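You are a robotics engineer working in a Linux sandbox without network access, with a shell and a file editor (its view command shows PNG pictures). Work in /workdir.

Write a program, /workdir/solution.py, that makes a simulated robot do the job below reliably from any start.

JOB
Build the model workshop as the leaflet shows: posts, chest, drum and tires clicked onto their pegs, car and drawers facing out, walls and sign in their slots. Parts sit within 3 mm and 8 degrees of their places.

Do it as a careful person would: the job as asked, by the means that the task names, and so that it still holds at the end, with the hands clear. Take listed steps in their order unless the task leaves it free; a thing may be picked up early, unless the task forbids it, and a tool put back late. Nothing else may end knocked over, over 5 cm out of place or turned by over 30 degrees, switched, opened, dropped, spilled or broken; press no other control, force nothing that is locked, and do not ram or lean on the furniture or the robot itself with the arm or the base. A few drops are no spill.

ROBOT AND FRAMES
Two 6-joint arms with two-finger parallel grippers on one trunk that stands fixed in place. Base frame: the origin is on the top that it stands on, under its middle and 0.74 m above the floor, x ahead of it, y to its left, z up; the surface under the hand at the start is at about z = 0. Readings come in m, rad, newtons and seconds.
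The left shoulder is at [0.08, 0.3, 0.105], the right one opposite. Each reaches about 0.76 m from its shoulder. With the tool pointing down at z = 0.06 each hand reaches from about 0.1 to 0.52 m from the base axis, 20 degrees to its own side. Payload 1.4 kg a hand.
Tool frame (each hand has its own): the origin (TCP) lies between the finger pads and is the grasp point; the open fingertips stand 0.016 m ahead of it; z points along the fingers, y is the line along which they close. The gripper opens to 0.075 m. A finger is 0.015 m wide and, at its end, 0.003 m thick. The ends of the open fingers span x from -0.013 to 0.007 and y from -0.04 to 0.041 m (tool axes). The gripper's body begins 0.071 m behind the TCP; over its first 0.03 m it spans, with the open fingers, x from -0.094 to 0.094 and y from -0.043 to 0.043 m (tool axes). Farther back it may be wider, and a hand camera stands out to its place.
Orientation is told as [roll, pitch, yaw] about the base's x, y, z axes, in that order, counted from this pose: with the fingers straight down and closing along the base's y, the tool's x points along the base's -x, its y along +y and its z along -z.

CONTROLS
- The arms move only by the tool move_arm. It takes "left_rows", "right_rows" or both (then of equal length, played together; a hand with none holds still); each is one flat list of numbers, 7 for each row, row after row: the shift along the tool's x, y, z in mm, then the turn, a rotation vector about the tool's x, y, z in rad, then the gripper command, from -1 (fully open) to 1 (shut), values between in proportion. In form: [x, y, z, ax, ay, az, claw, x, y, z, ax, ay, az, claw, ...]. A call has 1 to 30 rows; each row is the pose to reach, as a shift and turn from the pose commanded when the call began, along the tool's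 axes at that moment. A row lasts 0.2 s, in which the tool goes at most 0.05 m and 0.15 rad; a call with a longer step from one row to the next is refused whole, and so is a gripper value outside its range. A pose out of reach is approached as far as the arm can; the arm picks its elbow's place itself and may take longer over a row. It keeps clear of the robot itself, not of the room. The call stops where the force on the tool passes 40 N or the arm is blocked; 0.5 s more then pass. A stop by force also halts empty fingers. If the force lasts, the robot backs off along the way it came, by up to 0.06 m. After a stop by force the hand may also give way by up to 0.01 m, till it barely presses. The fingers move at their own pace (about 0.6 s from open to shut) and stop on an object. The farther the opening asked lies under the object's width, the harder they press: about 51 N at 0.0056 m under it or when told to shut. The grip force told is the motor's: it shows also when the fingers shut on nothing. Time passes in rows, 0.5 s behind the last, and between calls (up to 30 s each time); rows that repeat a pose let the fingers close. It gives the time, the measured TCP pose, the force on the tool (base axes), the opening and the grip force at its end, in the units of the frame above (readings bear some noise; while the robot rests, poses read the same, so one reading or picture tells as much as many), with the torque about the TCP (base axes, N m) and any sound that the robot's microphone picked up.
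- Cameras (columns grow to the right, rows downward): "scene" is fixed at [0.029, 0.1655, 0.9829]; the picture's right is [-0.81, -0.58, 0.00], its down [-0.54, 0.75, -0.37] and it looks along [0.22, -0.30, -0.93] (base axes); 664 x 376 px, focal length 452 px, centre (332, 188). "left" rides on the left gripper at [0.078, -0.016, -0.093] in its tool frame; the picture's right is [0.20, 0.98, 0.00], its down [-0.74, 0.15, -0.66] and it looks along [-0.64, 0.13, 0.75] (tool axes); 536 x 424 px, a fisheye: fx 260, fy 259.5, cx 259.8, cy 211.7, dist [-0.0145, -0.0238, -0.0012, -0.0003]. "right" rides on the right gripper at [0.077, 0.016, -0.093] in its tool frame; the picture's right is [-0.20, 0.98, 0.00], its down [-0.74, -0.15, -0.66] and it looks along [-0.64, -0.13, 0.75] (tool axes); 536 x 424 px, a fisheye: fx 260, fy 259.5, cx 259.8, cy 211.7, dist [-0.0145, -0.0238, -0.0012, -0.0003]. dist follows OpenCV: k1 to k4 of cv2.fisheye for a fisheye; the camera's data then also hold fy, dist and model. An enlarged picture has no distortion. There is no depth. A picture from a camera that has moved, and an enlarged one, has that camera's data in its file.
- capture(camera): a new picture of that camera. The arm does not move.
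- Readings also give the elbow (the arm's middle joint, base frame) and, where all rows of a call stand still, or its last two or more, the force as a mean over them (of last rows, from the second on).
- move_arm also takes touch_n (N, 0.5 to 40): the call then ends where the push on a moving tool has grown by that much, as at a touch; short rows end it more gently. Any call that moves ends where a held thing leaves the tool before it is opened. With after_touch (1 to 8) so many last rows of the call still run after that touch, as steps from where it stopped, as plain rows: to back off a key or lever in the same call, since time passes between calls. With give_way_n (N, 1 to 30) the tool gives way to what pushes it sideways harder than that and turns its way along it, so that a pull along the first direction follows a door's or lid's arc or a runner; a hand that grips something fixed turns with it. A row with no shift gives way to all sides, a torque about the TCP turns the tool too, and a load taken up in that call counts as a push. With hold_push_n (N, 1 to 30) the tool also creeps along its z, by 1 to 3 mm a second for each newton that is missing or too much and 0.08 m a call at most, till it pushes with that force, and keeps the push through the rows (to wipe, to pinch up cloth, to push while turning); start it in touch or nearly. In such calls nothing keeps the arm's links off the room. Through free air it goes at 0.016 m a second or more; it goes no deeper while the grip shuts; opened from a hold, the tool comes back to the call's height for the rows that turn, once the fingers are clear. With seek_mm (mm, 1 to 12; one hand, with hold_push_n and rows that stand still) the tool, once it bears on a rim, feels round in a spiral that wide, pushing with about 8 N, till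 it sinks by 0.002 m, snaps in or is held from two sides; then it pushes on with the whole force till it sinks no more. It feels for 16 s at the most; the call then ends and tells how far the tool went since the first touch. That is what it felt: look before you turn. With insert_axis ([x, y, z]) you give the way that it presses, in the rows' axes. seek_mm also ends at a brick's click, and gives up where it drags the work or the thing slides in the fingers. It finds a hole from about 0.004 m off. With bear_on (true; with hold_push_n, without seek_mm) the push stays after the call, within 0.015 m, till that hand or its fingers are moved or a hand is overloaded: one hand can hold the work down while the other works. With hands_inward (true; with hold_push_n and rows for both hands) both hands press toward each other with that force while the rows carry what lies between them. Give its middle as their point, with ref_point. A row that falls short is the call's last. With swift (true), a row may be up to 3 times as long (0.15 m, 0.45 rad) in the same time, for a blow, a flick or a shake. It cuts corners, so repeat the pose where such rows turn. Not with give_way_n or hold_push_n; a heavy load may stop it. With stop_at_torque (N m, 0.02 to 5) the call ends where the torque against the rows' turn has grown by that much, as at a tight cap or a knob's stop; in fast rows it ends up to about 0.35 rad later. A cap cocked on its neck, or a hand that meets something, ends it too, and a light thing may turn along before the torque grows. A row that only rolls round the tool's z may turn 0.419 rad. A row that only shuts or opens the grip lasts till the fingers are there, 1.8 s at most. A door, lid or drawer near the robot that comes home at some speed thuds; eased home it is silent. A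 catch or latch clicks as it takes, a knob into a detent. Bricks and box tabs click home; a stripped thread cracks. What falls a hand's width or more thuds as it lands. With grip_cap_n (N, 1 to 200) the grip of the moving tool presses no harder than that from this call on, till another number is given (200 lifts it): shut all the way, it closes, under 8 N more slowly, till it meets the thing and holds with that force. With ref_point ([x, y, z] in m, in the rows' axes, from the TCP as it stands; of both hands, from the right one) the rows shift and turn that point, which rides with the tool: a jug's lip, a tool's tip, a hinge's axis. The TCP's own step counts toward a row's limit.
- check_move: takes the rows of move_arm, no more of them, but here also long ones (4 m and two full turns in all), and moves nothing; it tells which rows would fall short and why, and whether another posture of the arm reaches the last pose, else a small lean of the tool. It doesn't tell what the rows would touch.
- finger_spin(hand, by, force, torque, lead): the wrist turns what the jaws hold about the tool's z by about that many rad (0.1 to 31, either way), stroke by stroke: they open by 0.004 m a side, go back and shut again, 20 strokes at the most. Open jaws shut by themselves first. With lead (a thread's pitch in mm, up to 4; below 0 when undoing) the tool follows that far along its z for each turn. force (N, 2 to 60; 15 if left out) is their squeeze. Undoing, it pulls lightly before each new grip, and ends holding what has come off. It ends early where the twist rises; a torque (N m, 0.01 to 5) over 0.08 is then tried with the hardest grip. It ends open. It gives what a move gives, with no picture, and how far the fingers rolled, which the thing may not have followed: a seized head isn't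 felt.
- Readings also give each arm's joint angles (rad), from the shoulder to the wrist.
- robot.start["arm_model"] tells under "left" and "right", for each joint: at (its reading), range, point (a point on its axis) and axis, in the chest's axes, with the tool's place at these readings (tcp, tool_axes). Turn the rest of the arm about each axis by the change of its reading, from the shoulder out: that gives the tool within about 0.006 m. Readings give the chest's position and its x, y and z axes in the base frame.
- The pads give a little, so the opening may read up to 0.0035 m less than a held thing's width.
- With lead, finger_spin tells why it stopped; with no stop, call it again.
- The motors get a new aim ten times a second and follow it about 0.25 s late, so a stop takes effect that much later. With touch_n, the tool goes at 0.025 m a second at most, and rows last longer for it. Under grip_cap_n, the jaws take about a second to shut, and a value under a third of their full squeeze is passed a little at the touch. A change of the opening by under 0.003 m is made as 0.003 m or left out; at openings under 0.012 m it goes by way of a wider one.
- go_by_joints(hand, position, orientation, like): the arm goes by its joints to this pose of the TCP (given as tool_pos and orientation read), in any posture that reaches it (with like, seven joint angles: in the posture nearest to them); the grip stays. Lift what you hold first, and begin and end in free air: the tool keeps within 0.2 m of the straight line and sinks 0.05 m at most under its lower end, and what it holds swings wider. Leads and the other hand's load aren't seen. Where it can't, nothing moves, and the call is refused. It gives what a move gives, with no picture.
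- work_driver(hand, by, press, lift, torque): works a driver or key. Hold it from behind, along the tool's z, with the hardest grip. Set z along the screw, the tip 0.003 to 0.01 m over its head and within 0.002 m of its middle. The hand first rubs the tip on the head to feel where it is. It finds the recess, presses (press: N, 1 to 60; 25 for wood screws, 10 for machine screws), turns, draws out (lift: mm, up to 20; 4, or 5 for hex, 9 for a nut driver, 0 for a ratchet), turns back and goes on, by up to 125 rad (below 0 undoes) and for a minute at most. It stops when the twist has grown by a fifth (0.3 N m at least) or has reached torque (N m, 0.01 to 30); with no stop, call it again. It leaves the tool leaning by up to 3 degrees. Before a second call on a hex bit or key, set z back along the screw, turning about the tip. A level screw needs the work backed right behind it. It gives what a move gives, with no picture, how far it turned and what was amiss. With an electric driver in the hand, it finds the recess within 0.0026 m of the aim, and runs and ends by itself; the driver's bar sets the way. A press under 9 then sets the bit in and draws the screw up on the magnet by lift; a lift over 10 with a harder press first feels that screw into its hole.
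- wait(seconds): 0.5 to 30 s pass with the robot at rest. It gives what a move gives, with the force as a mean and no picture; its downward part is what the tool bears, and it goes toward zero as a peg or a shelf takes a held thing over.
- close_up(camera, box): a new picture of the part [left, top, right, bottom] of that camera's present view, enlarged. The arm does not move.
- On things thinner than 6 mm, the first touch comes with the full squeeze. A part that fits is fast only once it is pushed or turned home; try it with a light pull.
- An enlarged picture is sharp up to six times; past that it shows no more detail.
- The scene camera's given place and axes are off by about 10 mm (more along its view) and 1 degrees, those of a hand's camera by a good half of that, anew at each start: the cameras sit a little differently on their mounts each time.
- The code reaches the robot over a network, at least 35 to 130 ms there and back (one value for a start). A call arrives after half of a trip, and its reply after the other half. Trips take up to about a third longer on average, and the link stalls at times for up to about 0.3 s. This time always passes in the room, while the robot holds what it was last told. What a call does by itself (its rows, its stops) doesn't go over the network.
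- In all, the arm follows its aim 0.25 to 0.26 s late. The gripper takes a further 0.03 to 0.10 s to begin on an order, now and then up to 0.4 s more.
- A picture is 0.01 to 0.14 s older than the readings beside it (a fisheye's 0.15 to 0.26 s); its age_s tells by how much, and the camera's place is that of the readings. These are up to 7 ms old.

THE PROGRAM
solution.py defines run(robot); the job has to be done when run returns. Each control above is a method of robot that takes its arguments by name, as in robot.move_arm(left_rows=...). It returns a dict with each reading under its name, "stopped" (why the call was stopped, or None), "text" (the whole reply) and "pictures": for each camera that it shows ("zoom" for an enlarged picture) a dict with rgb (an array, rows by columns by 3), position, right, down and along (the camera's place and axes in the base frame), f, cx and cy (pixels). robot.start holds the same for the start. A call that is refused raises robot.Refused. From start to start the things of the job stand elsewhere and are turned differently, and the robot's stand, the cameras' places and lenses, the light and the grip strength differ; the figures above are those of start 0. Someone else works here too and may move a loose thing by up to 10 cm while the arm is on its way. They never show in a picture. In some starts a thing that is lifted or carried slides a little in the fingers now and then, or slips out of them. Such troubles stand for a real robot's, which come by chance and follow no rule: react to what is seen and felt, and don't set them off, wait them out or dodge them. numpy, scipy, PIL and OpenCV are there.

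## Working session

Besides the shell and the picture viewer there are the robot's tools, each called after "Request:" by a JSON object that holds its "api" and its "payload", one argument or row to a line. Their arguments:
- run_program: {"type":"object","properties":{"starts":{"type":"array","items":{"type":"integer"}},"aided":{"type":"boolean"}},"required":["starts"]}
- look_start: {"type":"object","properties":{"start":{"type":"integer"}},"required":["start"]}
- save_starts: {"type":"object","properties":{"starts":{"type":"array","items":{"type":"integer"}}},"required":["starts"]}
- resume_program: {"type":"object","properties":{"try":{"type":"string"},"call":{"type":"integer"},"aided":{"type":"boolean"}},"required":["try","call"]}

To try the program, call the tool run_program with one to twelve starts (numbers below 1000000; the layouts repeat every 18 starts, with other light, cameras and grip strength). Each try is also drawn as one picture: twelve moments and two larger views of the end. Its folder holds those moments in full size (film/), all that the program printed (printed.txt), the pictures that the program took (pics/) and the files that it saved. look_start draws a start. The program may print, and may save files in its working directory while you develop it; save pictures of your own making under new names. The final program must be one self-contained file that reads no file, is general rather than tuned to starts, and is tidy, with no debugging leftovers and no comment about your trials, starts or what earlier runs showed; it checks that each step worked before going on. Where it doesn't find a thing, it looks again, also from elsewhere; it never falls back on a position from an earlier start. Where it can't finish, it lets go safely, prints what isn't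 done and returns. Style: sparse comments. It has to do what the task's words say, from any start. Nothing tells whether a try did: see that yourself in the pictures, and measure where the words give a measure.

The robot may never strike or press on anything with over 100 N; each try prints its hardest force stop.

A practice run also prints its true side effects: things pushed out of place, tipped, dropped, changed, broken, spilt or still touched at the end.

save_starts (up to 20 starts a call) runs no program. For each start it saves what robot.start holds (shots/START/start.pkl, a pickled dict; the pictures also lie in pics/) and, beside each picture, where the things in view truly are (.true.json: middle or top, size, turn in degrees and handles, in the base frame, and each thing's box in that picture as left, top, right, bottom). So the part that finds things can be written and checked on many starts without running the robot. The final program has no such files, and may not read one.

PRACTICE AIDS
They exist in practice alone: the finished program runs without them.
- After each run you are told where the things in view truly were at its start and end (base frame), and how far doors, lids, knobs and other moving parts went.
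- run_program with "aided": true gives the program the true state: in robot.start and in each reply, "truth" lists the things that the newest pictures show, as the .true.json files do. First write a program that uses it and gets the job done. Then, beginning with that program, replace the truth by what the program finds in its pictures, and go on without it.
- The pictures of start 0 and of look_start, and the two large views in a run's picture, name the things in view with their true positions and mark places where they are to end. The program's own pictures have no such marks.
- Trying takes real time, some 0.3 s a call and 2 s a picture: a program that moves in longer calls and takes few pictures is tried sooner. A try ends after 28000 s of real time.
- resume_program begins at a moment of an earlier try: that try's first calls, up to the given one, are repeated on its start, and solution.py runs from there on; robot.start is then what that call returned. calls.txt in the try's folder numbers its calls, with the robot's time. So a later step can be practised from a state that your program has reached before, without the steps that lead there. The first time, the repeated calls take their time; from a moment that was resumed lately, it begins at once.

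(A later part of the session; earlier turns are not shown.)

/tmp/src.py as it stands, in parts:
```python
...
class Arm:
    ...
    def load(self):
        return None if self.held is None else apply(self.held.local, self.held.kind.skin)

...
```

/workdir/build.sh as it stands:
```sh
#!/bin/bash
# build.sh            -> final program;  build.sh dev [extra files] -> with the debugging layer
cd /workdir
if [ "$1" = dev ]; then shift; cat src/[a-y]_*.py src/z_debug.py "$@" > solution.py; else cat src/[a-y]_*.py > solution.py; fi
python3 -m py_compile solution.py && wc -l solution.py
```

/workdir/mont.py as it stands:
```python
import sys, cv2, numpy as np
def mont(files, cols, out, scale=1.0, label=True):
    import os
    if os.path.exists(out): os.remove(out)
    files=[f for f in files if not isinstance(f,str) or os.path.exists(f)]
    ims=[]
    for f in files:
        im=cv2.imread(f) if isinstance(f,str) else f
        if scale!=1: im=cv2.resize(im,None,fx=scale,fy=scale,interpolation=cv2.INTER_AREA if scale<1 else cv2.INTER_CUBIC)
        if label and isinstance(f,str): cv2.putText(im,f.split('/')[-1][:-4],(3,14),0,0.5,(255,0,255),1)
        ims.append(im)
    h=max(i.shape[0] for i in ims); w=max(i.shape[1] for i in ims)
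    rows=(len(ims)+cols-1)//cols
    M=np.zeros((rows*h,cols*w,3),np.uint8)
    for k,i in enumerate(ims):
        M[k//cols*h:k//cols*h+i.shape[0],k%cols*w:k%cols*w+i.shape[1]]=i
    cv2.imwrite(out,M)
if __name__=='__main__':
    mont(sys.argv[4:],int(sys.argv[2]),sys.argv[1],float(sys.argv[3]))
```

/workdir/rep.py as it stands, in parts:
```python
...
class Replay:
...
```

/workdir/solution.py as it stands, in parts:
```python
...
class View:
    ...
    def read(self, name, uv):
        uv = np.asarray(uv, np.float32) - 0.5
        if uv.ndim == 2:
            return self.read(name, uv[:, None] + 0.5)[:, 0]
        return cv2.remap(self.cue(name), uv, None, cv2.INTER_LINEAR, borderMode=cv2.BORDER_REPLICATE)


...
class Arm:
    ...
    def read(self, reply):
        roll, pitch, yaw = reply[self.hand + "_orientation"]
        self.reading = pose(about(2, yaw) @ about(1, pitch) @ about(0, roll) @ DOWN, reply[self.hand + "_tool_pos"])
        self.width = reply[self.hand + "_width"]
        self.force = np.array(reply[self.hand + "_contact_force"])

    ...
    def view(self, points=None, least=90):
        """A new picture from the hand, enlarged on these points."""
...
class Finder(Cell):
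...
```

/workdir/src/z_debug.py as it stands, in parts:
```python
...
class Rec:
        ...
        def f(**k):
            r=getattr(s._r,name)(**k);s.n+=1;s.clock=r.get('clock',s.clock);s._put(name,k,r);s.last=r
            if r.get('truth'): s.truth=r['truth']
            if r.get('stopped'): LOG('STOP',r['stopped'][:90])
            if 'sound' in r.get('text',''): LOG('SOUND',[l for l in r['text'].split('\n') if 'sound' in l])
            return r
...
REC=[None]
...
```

Request:
{"api": "run_program", "payload": {
  "starts": [0,3,9],
  "aided": true
}}

```text
start 0: the program ran to its end; ended at 237 s after 110 calls; force stops 0; side effects: none; picture: runs/011_start0/film.png
truly, at the start (base frame, m): workshop floor slab middle [0.355, -0.037, 0.013], turned -95.0 degrees; long brick wall middle [0.4, 0.268, 0.051], turned -6.0 degrees; notched brick wall middle [0.396, 0.223, 0.051], turned -6.0 degrees; notched brick wall middle [0.391, 0.178, 0.051], turned -6.0 degrees; workshop sign middle [0.387, 0.133, 0.021], turned -6.0 degrees; lift deck middle [0.322, -0.242, 0.009], turned -111.0 degrees; show coupe middle [0.199, -0.368, 0.015], turned -98.0 degrees; lift post middle [0.178, -0.081, 0.007], turned 13.0 degrees; lift post middle [0.368, -0.361, 0.009], turned 112.0 degrees; tool chest middle [0.474, -0.095, 0.01], turned 129.0 degrees; oil drum middle [0.46, -0.255, 0.01], turned 149.0 degrees; tire stack middle [0.443, -0.371, 0.013], turned 31.0 degrees; dashboard middle [0.421, 0.374, 0.017], turned -96.0 degrees; windshield middle [0.326, 0.378, 0.015], turned -96.0 degrees; push bar middle [0.507, 0.38, 0.01], turned -96.0 degrees; pickup bed middle [0.429, 0.458, 0.014], turned -96.0 degrees
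truly, at the end (base frame, m): workshop floor slab middle [0.355, -0.037, 0.013], turned -95.0 degrees; long brick wall middle [0.4, 0.268, 0.051], turned -6.0 degrees; notched brick wall middle [0.396, 0.223, 0.051], turned -6.0 degrees; notched brick wall middle [0.391, 0.178, 0.051], turned -6.0 degrees; workshop sign middle [0.387, 0.133, 0.021], turned -6.0 degrees; lift deck middle [0.322, -0.242, 0.009], turned -111.0 degrees; show coupe middle [0.199, -0.368, 0.015], turned -98.0 degrees; lift post middle [0.178, -0.081, 0.007], turned 13.0 degrees; lift post middle [0.315, 0.043, 0.04], turned 160.0 degrees; tool chest middle [0.474, -0.095, 0.01], turned 129.0 degrees; oil drum middle [0.46, -0.255, 0.01], turned 149.0 degrees; tire stack middle [0.443, -0.371, 0.013], turned 31.0 degrees; model workshop leaflet middle [0.603, -0.157, 0.133], turned -96.0 degrees; windshield middle [0.326, 0.378, 0.015], turned -96.0 degrees; dashboard middle [0.421, 0.374, 0.017], turned -96.0 degrees; push bar middle [0.507, 0.38, 0.01], turned -96.0 degrees

start 3: the program ran to its end; ended at 322 s after 161 calls; force stops 0; side effects: none; picture: runs/011_start3/film.png
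truly, at the start (base frame, m): workshop floor slab middle [0.383, -0.009, 0.013], turned -94.0 degrees; long brick wall middle [0.376, 0.311, 0.051], turned -5.0 degrees; notched brick wall middle [0.372, 0.266, 0.051], turned -5.0 degrees; notched brick wall middle [0.367, 0.221, 0.051], turned -5.0 degrees; workshop sign middle [0.363, 0.176, 0.021], turned -5.0 degrees; lift deck middle [0.324, -0.203, 0.009], turned -100.0 degrees; show coupe middle [0.277, -0.325, 0.015], turned 76.0 degrees; lift post middle [0.188, -0.279, 0.009], turned 24.0 degrees; lift post middle [0.403, -0.294, 0.009], turned -6.0 degrees; tool chest middle [0.225, 0.061, 0.01], turned 156.0 degrees; oil drum middle [0.435, -0.181, 0.01], turned -60.0 degrees; tire stack middle [0.185, -0.101, 0.012], turned -15.0 degrees; dashboard middle [0.395, 0.417, 0.017], turned -95.0 degrees; push bar middle [0.481, 0.424, 0.01], turned -95.0 degrees; windshield middle [0.3, 0.421, 0.015], turned -95.0 degrees; pickup bed middle [0.403, 0.502, 0.014], turned -95.0 degrees
truly, at the end (base frame, m): workshop floor slab middle [0.383, -0.009, 0.013], turned -94.0 degrees; long brick wall middle [0.376, 0.311, 0.051], turned -5.0 degrees; notched brick wall middle [0.372, 0.266, 0.051], turned -5.0 degrees; notched brick wall middle [0.367, 0.221, 0.051], turned -5.0 degrees; workshop sign middle [0.363, 0.176, 0.021], turned -5.0 degrees; lift deck middle [0.324, -0.203, 0.009], turned -100.0 degrees; show coupe middle [0.277, -0.325, 0.015], turned 76.0 degrees; lift post middle [0.188, -0.279, 0.009], turned 24.0 degrees; lift post middle [0.391, 0.072, 0.041], turned -114.0 degrees; tool chest middle [0.225, 0.061, 0.01], turned 156.0 degrees; oil drum middle [0.435, -0.181, 0.01], turned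 -60.0 degrees; tire stack middle [0.185, -0.101, 0.012], turned -15.0 degrees; windshield middle [0.3, 0.421, 0.015], turned -95.0 degrees; open cab middle [0.309, 0.51, 0.019], turned -95.0 degrees; dashboard middle [0.395, 0.417, 0.017], turned -95.0 degrees; pickup bed middle [0.403, 0.502, 0.014], turned -95.0 degrees

start 9: the program ran to its end; ended at 216 s after 100 calls; force stops 0; side effects: none; picture: runs/011_start9/film.png
truly, at the start (base frame, m): workshop floor slab middle [0.293, 0.024, 0.013], turned -90.0 degrees; long brick wall middle [0.327, 0.334, 0.051], turned -1.0 degrees; notched brick wall middle [0.326, 0.289, 0.051], turned -1.0 degrees; notched brick wall middle [0.326, 0.244, 0.051], turned -1.0 degrees; workshop sign middle [0.334, 0.369, 0.016], turned -3.0 degrees; lift deck middle [0.307, -0.166, 0.009], turned -91.0 degrees; show coupe middle [0.327, -0.302, 0.015], turned 111.0 degrees; lift post middle [0.169, 0.155, 0.007], turned 32.0 degrees; lift post middle [0.416, -0.25, 0.009], turned 31.0 degrees; tool chest middle [0.393, -0.159, 0.016], turned -93.0 degrees; oil drum middle [0.434, -0.085, 0.01], turned -93.0 degrees; dashboard middle [0.339, 0.441, 0.017], turned -91.0 degrees; windshield middle [0.244, 0.438, 0.015], turned -91.0 degrees; push bar middle [0.424, 0.455, 0.01], turned -91.0 degrees; open cab middle [0.246, 0.528, 0.019], turned -91.0 degrees; pickup bed middle [0.341, 0.526, 0.014], turned -91.0 degrees
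truly, at the end (base frame, m): workshop floor slab middle [0.293, 0.024, 0.013], turned -90.0 degrees; long brick wall middle [0.327, 0.334, 0.051], turned -1.0 degrees; notched brick wall middle [0.326, 0.289, 0.051], turned -1.0 degrees; notched brick wall middle [0.326, 0.244, 0.051], turned -1.0 degrees; lift deck middle [0.307, -0.166, 0.009], turned -91.0 degrees; show coupe middle [0.327, -0.302, 0.015], turned 111.0 degrees; lift post middle [0.169, 0.155, 0.007], turned 32.0 degrees; lift post middle [0.258, -0.001, 0.04], turned -163.0 degrees; tool chest middle [0.393, -0.159, 0.016], turned -93.0 degrees; oil drum middle [0.434, -0.085, 0.01], turned -93.0 degrees; tire stack middle [0.162, -0.212, 0.012], turned 21.0 degrees; model workshop leaflet middle [0.564, -0.073, 0.133], turned -91.0 degrees; windshield middle [0.244, 0.438, 0.015], turned -91.0 degrees
```

```bash
cd /workdir && for s in 0 3 9; do echo "--- $s"; cut -c1-400 runs/011_start$s/log.txt; done
```

```text
--- 0
[38 81s] misfit 57 []
[54 108s] deck [0.322, -0.242, 0.009] -111.0 0 (array([ 0.322, -0.242,  0.009]), array([-0.005,  0.008,  1.   ]), array([0.009, 0.002, 1.   ]))
[56 112s] coupe [0.199, -0.368, 0.015] -98.0 1 (array([ 0.198, -0.369,  0.017]), array([0.003, 0.019, 1.   ]), array([-0.005, -0.018,  1.   ]))
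[58 116s] post [0.178, -0.081, 0.007] 13.0 98 (array([ 0.177, -0.082,  0.007]), array([-0.988,  0.034, -0.149]), array([ 0.967,  0.207, -0.149]))
[60 120s] post [0.368, -0.361, 0.009] 112.0 98 (array([ 0.366, -0.363,  0.009]), array([-0.955,  0.277, -0.107]), array([-0.374,  0.921, -0.107]))
[70 142s] chest [0.474, -0.095, 0.01] 129.0 90 (array([ 0.473, -0.095,  0.011]), array([ 0.009, -1.   , -0.023]), array([ 0.778,  0.628, -0.023]))
[76 155s] drum [0.46, -0.255, 0.01] 149.0 90 (array([ 0.46 , -0.258,  0.011]), array([-0.999, -0.033, -0.004]), array([ 0.861, -0.509, -0.004]))
[80 163s] stack [0.443, -0.371, 0.013] 31.0 0 (array([ 0.443, -0.373,  0.013]), array([0.008, 0.021, 1.   ]), array([-0.009, -0.021,  1.   ]))
[84 176s] fingers [0.29 0.22 0.88 0.01 0.   0.08]
[88 188s] fingers [ 0.19  0.47  0.46 -0.01  0.04  0.22]
[88 188s] real 161.0953996181488
[88 188s] ==== post right spot 3.9 (1, 39) (1, 38) tilt 48.00000000000001
[90 198s] relook share 0.78 n 210 [ 2.79 -1.4   1.77  2.62 -2.98 -0.78]
[97 207s] shut 12.6 [ 1.14 -0.34  1.79  0.12 -0.09 -0.27]
[101 218s] gauge share 0.65 n 107 [-0.68  0.13  2.62  1.37  4.47  1.68]
[106 225s] ==== post left seat 0.0 (1, 30) (1, 30) tilt 0.3010897691200022
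[110 237s] relook share 0.35 n 107 [-3.8   3.75  1.72  2.39 -2.09  4.08]
[110 237s] Traceback (most recent call last):
  File "solution.py", line 1696, in run
    try: main(robot)
         ~~~~^^^^^^^
  File "solution.py", line 1729, in main
    cell.take(thing,move)
    ~~~~~~~~~^^^^^^^^^^^^
  File "solution.py", line 1565, in take
    self.relook(arm, thing)
    ~~~~~~~~~~~^^^^^^^^^^^^
  File "solution.py", line 1538, in relook
    raise Trouble(f"the {thing.kind.name} is not where it was")
<run_path>.Trouble: the post is not where it was

--- 3
[36 82s] misfit 34 []
[53 115s] deck [0.324, -0.203, 0.009] -100.0 0 (array([ 0.325, -0.202,  0.009]), array([-0.003,  0.004,  1.   ]), array([0.005, 0.003, 1.   ]))
[55 118s] coupe [0.277, -0.325, 0.015] 76.0 1 (array([ 0.276, -0.325,  0.016]), array([ 0.001, -0.027,  1.   ]), array([-0.006, -0.026,  1.   ]))
[57 120s] post [0.188, -0.279, 0.009] 24.0 98 (array([ 0.187, -0.278,  0.007]), array([-0.971, -0.185, -0.151]), array([ 0.902,  0.404, -0.151]))
[59 123s] post [0.403, -0.294, 0.009] -6.0 98 (array([ 0.403, -0.294,  0.01 ]), array([-0.99 , -0.037, -0.138]), array([ 0.986, -0.088, -0.138]))
[69 148s] chest [0.225, 0.061, 0.01] 156.0 90 (array([0.223, 0.061, 0.012]), array([-0.01 ,  1.   , -0.022]), array([ 0.417,  0.909, -0.022]))
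[73 158s] drum [0.435, -0.181, 0.01] -60.0 90 (array([ 0.434, -0.178,  0.013]), array([-0.999,  0.016,  0.036]), array([-0.5  ,  0.865,  0.036]))
[75 161s] stack [0.185, -0.101, 0.012] -15.0 9 (array([ 0.182, -0.101,  0.013]), array([ 0.081, -0.008,  0.997]), array([-0.081,  0.007,  0.997]))
[78 170s] fingers [0.   0.11 2.19 0.01 0.02 0.01]
[81 179s] fingers [ 0.2   0.38  1.22 -0.    0.02  0.16]
[81 179s] real 151.47928595542908
[81 179s] ==== post right spot 5.8 (1, 11) (1, 11) tilt 15.999999999999993
[83 189s] relook share 0.71 n 223 [-1.58 -2.36  0.48  3.08  5.33 -1.79]
[89 197s] shut 12.6 [ 0.34 -0.23  1.08 -0.04  0.09 -0.06]
[92 204s] gauge share 0.75 n 243 [ 0.98  0.11 -0.98 -0.3  -5.42 -0.34]
[99 214s] ==== post left spot 3.7 (0, 39) (0, 38) tilt 48.00000000000001
[102 226s] relook share 0.76 n 201 [ 5.24  0.95 -0.52  5.5   0.15  3.12]
[109 236s] shut 12.3 [ 0.68  0.11  0.77 -0.08 -0.03  0.09]
[112 243s] gauge share 0.63 n 110 [-0.26 -0.23  1.66  0.38 -5.41  0.34]
[119 252s] ==== post left seat 0.0 (1, 30) (1, 30) tilt 0.03688680911875366
[121 255s] relook share 0.42 n 157 [ 4.25  5.03 -0.4   3.18 -2.09  2.  ]
[128 264s] shut 12.6 [-0.73 -0.4   1.9   0.45  0.06  0.09]
[131 268s] slab share 1.00 n 945 [ 0.26  1.41 -1.01  0.13  0.24  0.04]
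[132 268s] gauge share 0.74 n 179 [ 2.36 -0.6  -0.44 -0.26 -4.4  -0.14]
[132 268s] off [ 0.17 -1.28 25.36 -1.16 -4.36  0.1 ]
[138 274s] slab share 1.00 n 931 [ 0.38  0.42  0.54  0.09 -0.24 -0.01]
[139 274s] gauge share 0.71 n 182 [ 0.28 -0.25 -0.21 -0.03 -0.55 -0.05]
[139 274s] off [-0.63  0.02 10.13 -0.07 -0.95  0.29]
[144 279s] gate [-0.32 -0.36  8.45 -0.1   0.21 -0.04]
[145 297s] ['clock: 297.0', 'left_tool_pos: [0.3925, 0.075, 0.0453]', 'left_orientation: [-0.049, 0.074, -2.196]'] [-1.2 -0.4  8.7]
[145 297s] after [-1.3   0.72  0.17 -0.06  0.6  -0.25]
[146 297s] gauge share 0.71 n 183 [ 0.65  0.03 -0.77  0.1  -0.32  0.11]
[147 297s] slab share 0.99 n 906 [ 0.33  0.76 -1.54  0.04  0.11  0.12]
[147 297s] seen [-0.89  0.81  2.5  -0.2   0.35 -0.46]
[150 301s] slab share 1.00 n 846 [-0.32 -0.42  1.4   0.02  0.13 -0.14]
[151 301s] seated share 0.54 n 160 [ 0.21 -0.47  0.91 -2.53  1.21  0.67]
[151 301s] ==== post right spot 6.9 (1, 16) (1, 16) tilt 14.0
[154 314s] relook share 0.66 n 240 [-1.72 -2.73  4.01 -6.64 -2.73  1.28]
[161 322s] shut 0.0 [-7.77  0.54 27.93  0.18  0.12  0.35]
[161 322s] Traceback (most recent call last):
  File "solution.py", line 1696, in run
    try: main(robot)
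         ~~~~^^^^^^^
  File "solution.py", line 1729, in main
    cell.take(thing,move)
    ~~~~~~~~~^^^^^^^^^^^^
  File "solution.py", line 1571, in take
    self.shut(arm, thing, move.index)
    ~~~~~~~~~^^^^^^^^^^^^^^^^^^^^^^^^
  File "solution.py", line 1552, in shut
    raise Trouble(f"the grip on the {kind.name} is amiss")
<run_path>.Trouble: the grip on the post is amiss

--- 9
[37 79s] misfit 37 []
[53 108s] deck [0.307, -0.166, 0.009] -91.0 0 (array([ 0.307, -0.166,  0.009]), array([-0.008,  0.008,  1.   ]), array([0.009, 0.008, 1.   ]))
[55 110s] coupe [0.327, -0.302, 0.015] 111.0 1 (array([ 0.326, -0.302,  0.016]), array([-0.005, -0.027,  1.   ]), array([ 0.004, -0.027,  1.   ]))
[58 117s] post [0.169, 0.155, 0.007] 32.0 98 (array([0.166, 0.157, 0.005]), array([-0.988, -0.024, -0.153]), array([ 0.83 ,  0.537, -0.153]))
[61 125s] post [0.416, -0.25, 0.009] 31.0 95 (array([ 0.416, -0.253,  0.008]), array([-0.988,  0.075, -0.133]), array([-0.315,  0.94 , -0.133]))
[65 133s] chest [0.393, -0.159, 0.016] -93.0 0 (array([ 0.394, -0.157,  0.022]), array([-0.999,  0.043,  0.011]), array([-0.051, -0.999,  0.011]))
[69 141s] drum [0.434, -0.085, 0.01] -93.0 90 (array([ 0.435, -0.087,  0.012]), array([-1.   ,  0.015, -0.016]), array([ 0.06 ,  0.998, -0.016]))
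[72 151s] fingers [ 0.26 -1.13  1.59  0.03 -0.   -0.37]
[75 161s] fingers [ 0.12  0.06  1.03 -0.01  0.01  0.05]
[75 161s] real 140.2893991470337
[75 161s] ==== post right spot 4.5 (0, 39) (0, 38) tilt 48.00000000000001
[78 174s] relook share 0.72 n 191 [-0.25 -0.23  0.78  4.61  0.65 -1.71]
[85 183s] shut 12.2 [ 1.42  0.29  0.92 -0.06  0.01  0.02]
[89 195s] gauge share 0.62 n 93 [-1.87  0.27  1.7  -0.23 -0.27  0.05]
[96 203s] ==== post left seat 0.0 (0, 30) (0, 30) tilt 0.2079629396447136
[100 216s] relook share 0.33 n 105 [-1.54 -0.05  2.91  1.56 -2.68 -1.55]
[100 216s] Traceback (most recent call last):
  File "solution.py", line 1696, in run
    try: main(robot)
         ~~~~^^^^^^^
  File "solution.py", line 1729, in main
    cell.take(thing,move)
    ~~~~~~~~~^^^^^^^^^^^^
  File "solution.py", line 1565, in take
    self.relook(arm, thing)
    ~~~~~~~~~~~^^^^^^^^^^^^
  File "solution.py", line 1538, in relook
    raise Trouble(f"the {thing.kind.name} is not where it was")
<run_path>.Trouble: the post is not where it was
```

```bash
cd /workdir && cat > ov.py <<'E'
import sys,glob
from mont import mont
fs=[]
for a in sys.argv[2:]:
    d,_,pat=a.partition(':');r=glob.glob(f'runs/{d.split("_")[0].zfill(3)}_start{d.split("_")[1]}')[0]
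    al=sorted(glob.glob(r+'/o*.jpg'))
    if pat and pat[0].isdigit():
        for p in pat.split(','):
            lo,_,hi=p.partition('-');fs+=[f for f in al if int(lo)<=int(f.split('/')[-1][1:5])<=int(hi or lo)]
    else: fs+=[f for f in al if pat in f]
cols=int(sys.argv[1]);mont(fs,cols,'v/a.png',min(1,1900/cols/536),False);print(len(fs))
E
cat > rc.py <<'E'
import sys,glob,pickle,numpy as np
np.set_printoptions(precision=4,suppress=True,linewidth=200)
a,b=sys.argv[1].split('_');R=pickle.load(open(f'runs/{a.zfill(3)}_start{b}/rec.pkl','rb'))
for p in sys.argv[2:]:
    lo,_,hi=p.partition('-')
    for n in range(int(lo),int(hi or lo)+1):
        nm,k,r=R[n];h=[x[:-5] for x in k if x.endswith('_rows')]
        print('##',n,nm,{x:(np.round(np.reshape(v,(-1,7))[-1],3),len(v)//7) if x.endswith('_rows') else v for x,v in k.items()})
        L=[l for l in r['text'].split('\n') if not any(l.startswith(o) for o in ['chest']+[o for o in('left','right') if o not in h]) and 'elbow' not in l and 'truth' not in l]
        print('   ',' | '.join(L)[:900])
E
python3 ov.py 5 11_0 11_3:83-151 11_9; python3 rc.py 11_3 145 148 152-161
```

```text
19
## 145 move_arm {'left_rows': (array([-0.,  0., -0., -0., -0., -0.,  1.]), 5), 'hold_push_n': 28, 'seek_mm': 3, 'insert_axis': [-0.09141573727025955, 0.01044790205109872, 0.9957580048998178]}
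    clock: 297.0 | left_tool_pos: [0.3925, 0.075, 0.0453] | left_orientation: [-0.049, 0.074, -2.196] | left_contact_force: [-1.2, -0.4, 8.7] | left_mean force: [-1.64, -1.46, 8.97] | left_torque: [-0.04, 0.05, 0.04] | left_width: 0.0126 | left_gripper_force: 53.2 | left_joint angles: [0.731, 0.592, 0.0, 1.389, 1.216, 1.639, -1.461] | left joints allow a turn about the tool's z of: [0.524, -3.665] | the left tool went since the first touch: [0.0004, -0.0002, -0.0001]
## 148 move_arm {'left_rows': (array([-0.   , -0.   , -0.   ,  0.   ,  0.   ,  0.   ,  0.387]), 4)}
    clock: 299.1 | left_tool_pos: [0.395, 0.0728, 0.0415] | left_orientation: [-0.041, 0.072, -2.199] | left_contact_force: [-0.3, -0.3, 1.7] | left_mean force: [-0.09, -0.56, 2.6] | left_torque: [0.03, 0.01, 0.06] | left_width: 0.0235 | left_gripper_force: 0.0 | left_joint angles: [0.731, 0.599, 0.0, 1.391, 1.199, 1.637, -1.464] | left joints allow a turn about the tool's z of: [0.524, -3.665]
## 152 move_arm {'left_rows': (array([ 161.944, -331.968, -118.468,   -0.514,   -0.207,   -2.658,    0.387]), 26)}
    clock: 311.3 | left_tool_pos: [0.2188, 0.3875, 0.2138] | left_orientation: [0.009, -0.447, 0.498] | left_contact_force: [0.8, 0.3, 1.5] | left_torque: [0.04, 0.03, -0.01] | left_width: 0.0235 | left_gripper_force: 0.2 | left_joint angles: [-0.496, -0.506, 0.0, 1.85, 1.351, 1.581, 0.002] | left joints allow a turn about the tool's z of: [2.269, -2.269]
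## 153 move_arm {'right_rows': (array([140.214,  80.358, 101.988,  -0.163,   0.698,  -0.896,  -0.147]), 13)}
    clock: 314.5 | right_tool_pos: [0.1856, -0.2761, 0.0629] | right_orientation: [0.087, 0.267, 0.4] | right_contact_force: [-0.3, -0.1, 1.2] | right_torque: [-0.03, 0.0, -0.03] | right_width: 0.0426 | right_gripper_force: 0.1 | right_joint angles: [0.206, -0.082, 0.0, 2.241, 1.262, 1.536, -0.187] | right joints allow a turn about the tool's z of: [2.443, -1.92]
## 154 close_up {'camera': 'right', 'box': [225, 129, 315, 219]}
    5.65 times; it has an f, cx and cy of its own
## 155 move_arm {'right_rows': (array([ 1.214, -2.134,  5.511,  0.129, -0.005, -0.004,  0.387]), 4)}
    clock: 316.2 | right_tool_pos: [0.1838, -0.2784, 0.0569] | right_orientation: [-0.028, 0.257, 0.419] | right_contact_force: [-0.1, -1.5, 0.5] | right_mean force: [0.84, 0.09, 0.35] | right_torque: [0.02, 0.04, 0.01] | right_width: 0.0235 | right_gripper_force: 0.0 | right_joint angles: [0.295, -0.112, 0.0, 2.283, 1.22, 1.63, -0.12] | right joints allow a turn about the tool's z of: [2.269, -2.094]
## 156 move_arm {'right_rows': (array([-8.524,  0.842, 32.541,  0.009,  0.005,  0.015,  0.387]), 6)}
    clock: 317.3 | right_tool_pos: [0.1831, -0.2781, 0.0495] | right_orientation: [-0.036, 0.26, 0.412] | right_contact_force: [-1.0, -0.9, -0.8] | right_torque: [0.02, 0.0, -0.01] | right_width: 0.0235 | right_gripper_force: 0.1 | right_joint angles: [0.3, -0.099, 0.0, 2.307, 1.189, 1.635, -0.108] | right hand out of reach, approached as far as the arm can: row 2 (row 2: the arm would meet the robot's body; short by 0.006 m and 0.0 rad) | right joints allow a turn about the tool's z of: [2.269, -2.094]
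## 157 move_arm {'right_rows': (array([-7.744,  0.363, 27.183,  0.003,  0.002,  0.008,  0.387]), 4)}
    clock: 318.1 | right_tool_pos: [0.1831, -0.278, 0.0495] | right_orientation: [-0.036, 0.26, 0.41] | right_contact_force: [-1.4, -1.3, 0.5] | right_torque: [0.01, 0.02, 0.02] | right_width: 0.0235 | right_gripper_force: 0.0 | right_joint angles: [0.3, -0.099, 0.0, 2.307, 1.189, 1.635, -0.108] | right hand out of reach, approached as far as the arm can: row 1 (row 1: the arm would meet the robot's body; short by 0.009 m and 0.0 rad) | right joints allow a turn about the tool's z of: [2.269, -2.094]
## 158 move_arm {'right_rows': (array([-7.707,  0.273, 27.196,  0.003,  0.002,  0.006,  0.387]), 4)}
    clock: 319.0 | right_tool_pos: [0.1831, -0.278, 0.0495] | right_orientation: [-0.036, 0.26, 0.41] | right_contact_force: [-1.2, -0.8, 0.4] | right_torque: [0.02, 0.02, 0.05] | right_width: 0.0235 | right_gripper_force: 0.0 | right_joint angles: [0.3, -0.099, 0.0, 2.307, 1.189, 1.635, -0.108] | right hand out of reach, approached as far as the arm can: row 1 (row 1: the arm would meet the robot's body; short by 0.009 m and 0.0 rad) | right joints allow a turn about the tool's z of: [2.269, -2.094]
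## 159 move_arm {'right_rows': (array([-7.707,  0.273, 27.196,  0.003,  0.002,  0.006,  0.387]), 4)}
    clock: 319.8 | right_tool_pos: [0.1831, -0.278, 0.0495] | right_orientation: [-0.036, 0.26, 0.41] | right_contact_force: [-1.5, 0.1, -1.0] | right_torque: [-0.01, 0.0, 0.02] | right_width: 0.0235 | right_gripper_force: 0.0 | right_joint angles: [0.3, -0.099, 0.0, 2.307, 1.189, 1.635, -0.108] | right hand out of reach, approached as far as the arm can: row 1 (row 1: the arm would meet the robot's body; short by 0.01 m and 0.0 rad) | right joints allow a turn about the tool's z of: [2.269, -2.094]
## 160 move_arm {'right_rows': (array([-7.707,  0.273, 27.196,  0.003,  0.002,  0.006,  0.387]), 4)}
    clock: 320.7 | right_tool_pos: [0.1831, -0.278, 0.0495] | right_orientation: [-0.036, 0.26, 0.41] | right_contact_force: [-0.5, -0.5, 1.4] | right_torque: [0.01, 0.0, 0.04] | right_width: 0.0235 | right_gripper_force: 0.1 | right_joint angles: [0.3, -0.099, 0.0, 2.307, 1.189, 1.635, -0.108] | right hand out of reach, approached as far as the arm can: row 1 (row 1: the arm would meet the robot's body; short by 0.009 m and 0.0 rad) | right joints allow a turn about the tool's z of: [2.269, -2.094]
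## 161 move_arm {'right_rows': (array([ 0., -0., -0., -0.,  0.,  0.,  1.]), 4)}
    clock: 322.3 | right_tool_pos: [0.1831, -0.2784, 0.0494] | right_orientation: [-0.035, 0.26, 0.408] | right_contact_force: [-1.1, 0.1, 0.1] | right_mean force: [-1.78, -0.13, -0.62] | right_torque: [-0.02, -0.02, -0.03] | right_width: 0.0 | right_gripper_force: 41.6 | right_joint angles: [0.297, -0.099, 0.0, 2.306, 1.189, 1.635, -0.108] | right joints allow a turn about the tool's z of: [2.269, -2.094]
```

View /workdir/v/a.png

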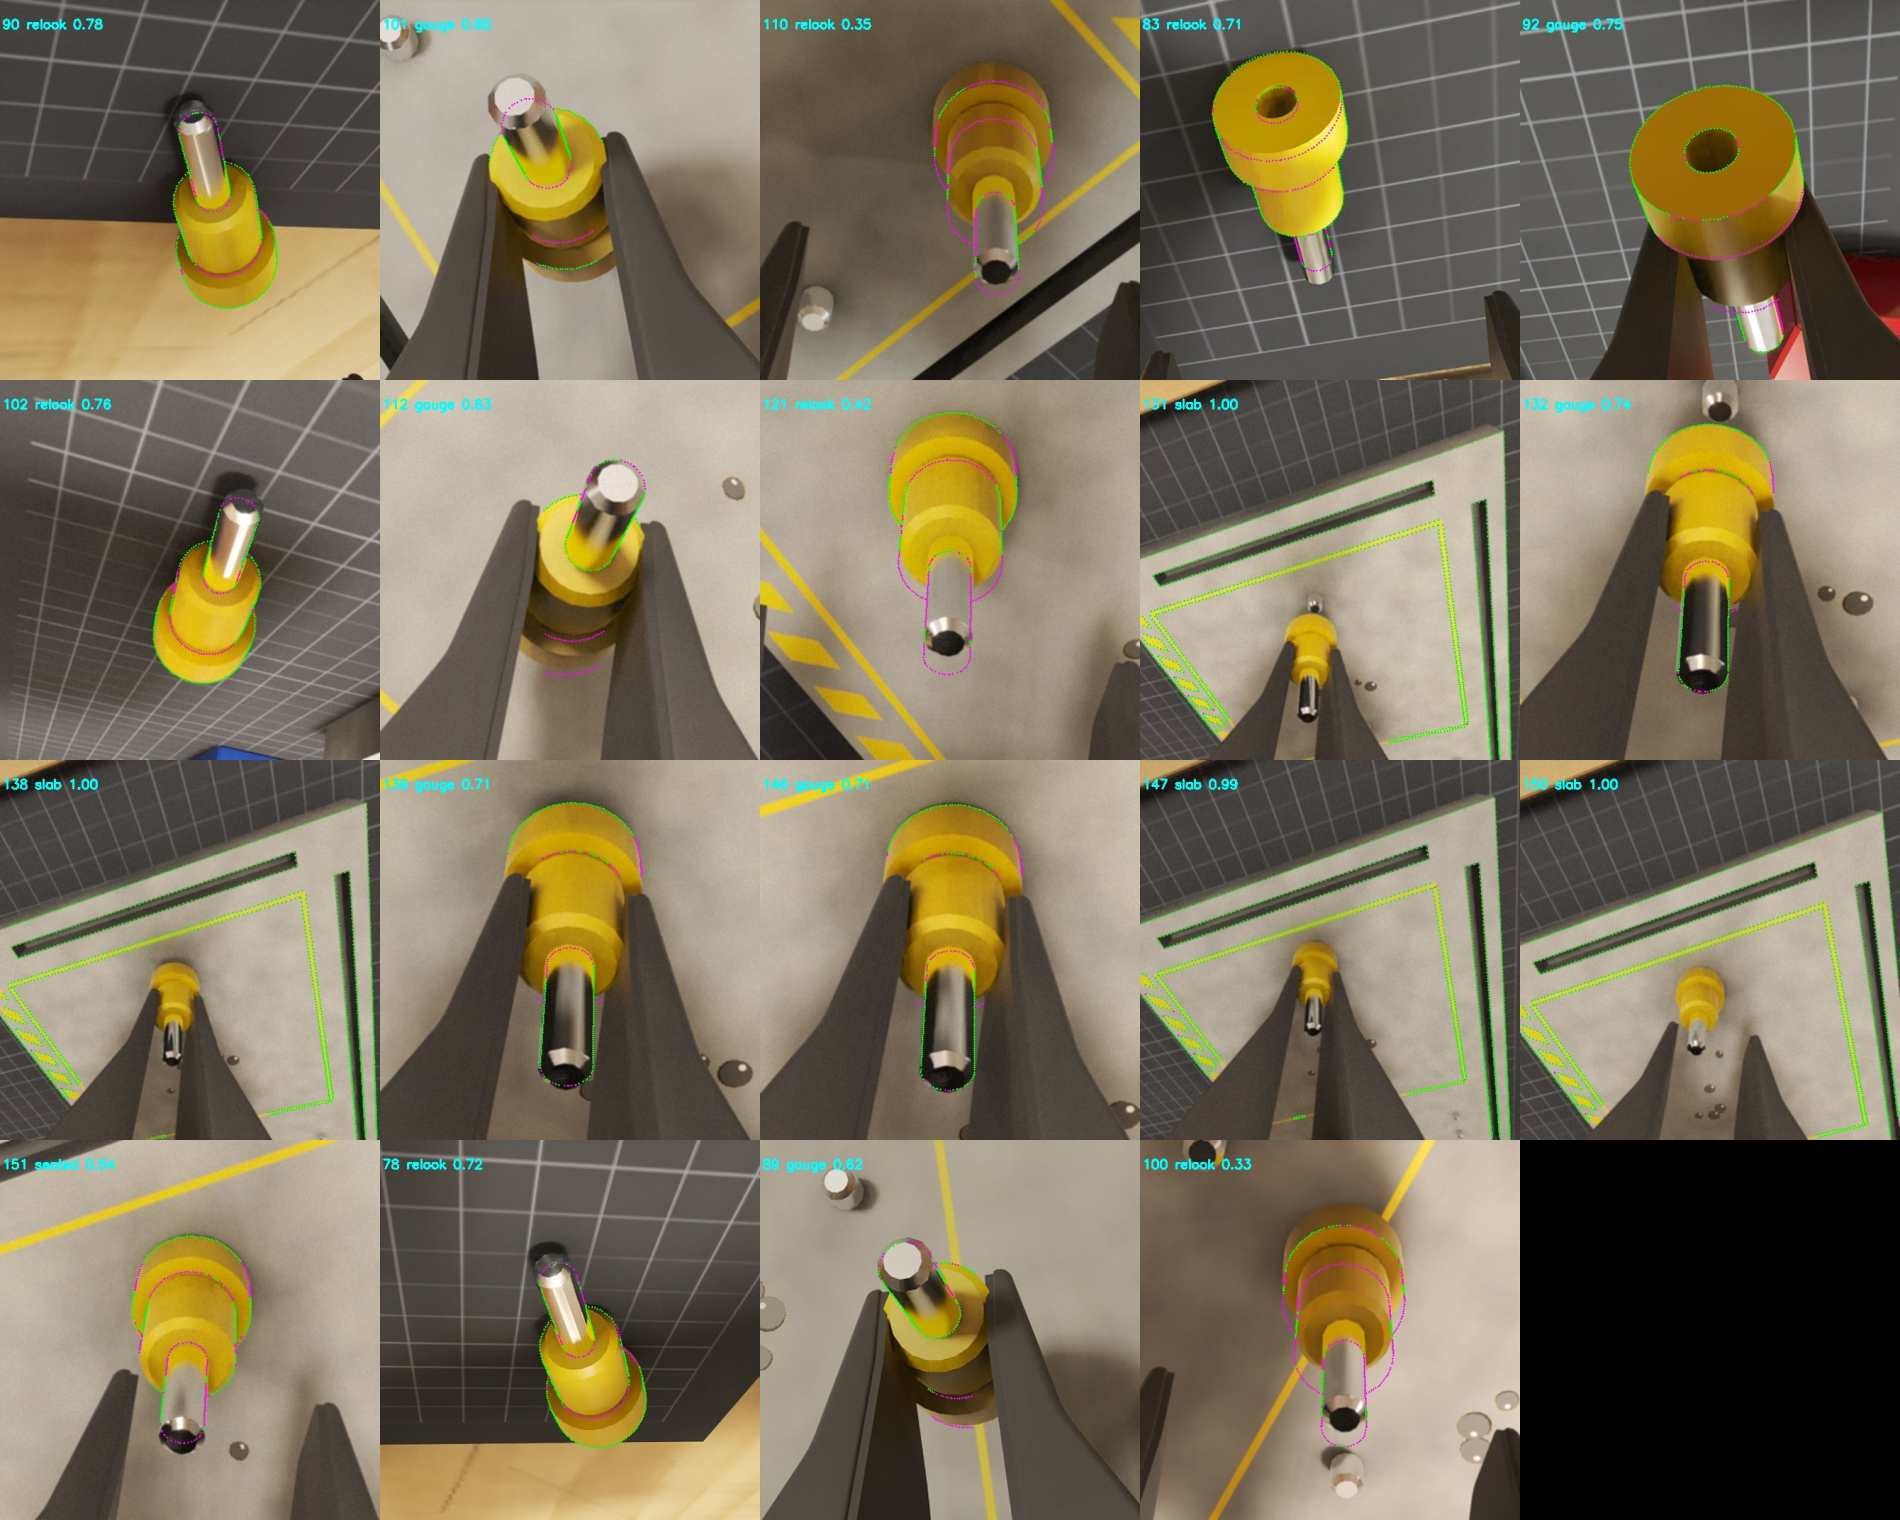

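```bash
cd /workdir && cat >> src/z_debug.py <<'E'
CASES=[]
_refit=Finder.refit
def _spy(s,kind,T,cov,view,thing=None,mm=4,mean=None):
    f=_refit(s,kind,T,cov,view,thing,mm,mean)
    CASES.append(dict(n=REC[0].n,kind=kind.name,T=T,cov=cov,mm=mm,mean=mean,found=f.T,share=f.share,cam=view.T,mount=view.arm.mount,width=view.width,
        others=[(t.kind.name,t.T) for t in s.things if t is not thing and t is not s.slab]))
    return f
Finder.refit=_spy
_save=Rec.save
def _save2(s):
    _save(s)
    if s._f: _pk.dump(CASES,open('cases.pkl','wb'))
Rec.save=_save2
E
cat > replay.py <<'E'
import sys,os,pickle,glob
import rep
a,b=sys.argv[1].split('_');d=f'/workdir/runs/{a.zfill(3)}_start{b}'
src=open(sys.argv[2] if len(sys.argv)>2 else '/workdir/solution.py').read()
G={'__name__':'sol'};exec(compile(src,'solution.py','exec'),G)
try: G['run'](rep.Replay(d))
except rep.End: print('end of record')
pickle.dump(G['CASES'],open(d+'/cases.pkl','wb')) if not os.path.exists(d+'/cases.pkl') else 0
E
./build.sh dev exp/x2.py; export OMP_NUM_THREADS=1 OPENBLAS_NUM_THREADS=1; for s in 0 3 9; do (time python3 replay.py 11_$s | tail -n 12 | cut -c1-150 | head -2) 2>&1 & done; wait; ls -la runs/011_start*/cases.pkl
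```

```text
1745 solution.py
    try: main(robot)
         ~~~~^^^^^^^

real	0m28.558s
user	0m20.099s
sys	0m0.299s
[59 123s] post [0.403, -0.294, 0.009] -6.0 98 (array([ 0.403, -0.294,  0.01 ]), array([-0.99 , -0.037, -0.138]), array([ 0.986, -0.088, -0.138]))
[69 148s] chest [0.225, 0.061, 0.01] 156.0 90 (array([0.223, 0.061, 0.012]), array([-0.01 ,  1.   , -0.022]), array([ 0.417,  0.909, -0.022]))

real	0m29.926s
user	0m19.426s
sys	0m0.304s
    try: main(robot)
         ~~~~^^^^^^^

real	0m29.968s
user	0m18.960s
sys	0m0.386s
-rw-r--r-- 1 agent agent 61487 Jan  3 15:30 runs/011_start0/cases.pkl
-rw-r--r-- 1 agent agent 53518 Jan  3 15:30 runs/011_start3/cases.pkl
-rw-r--r-- 1 agent agent 46414 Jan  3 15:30 runs/011_start9/cases.pkl
```

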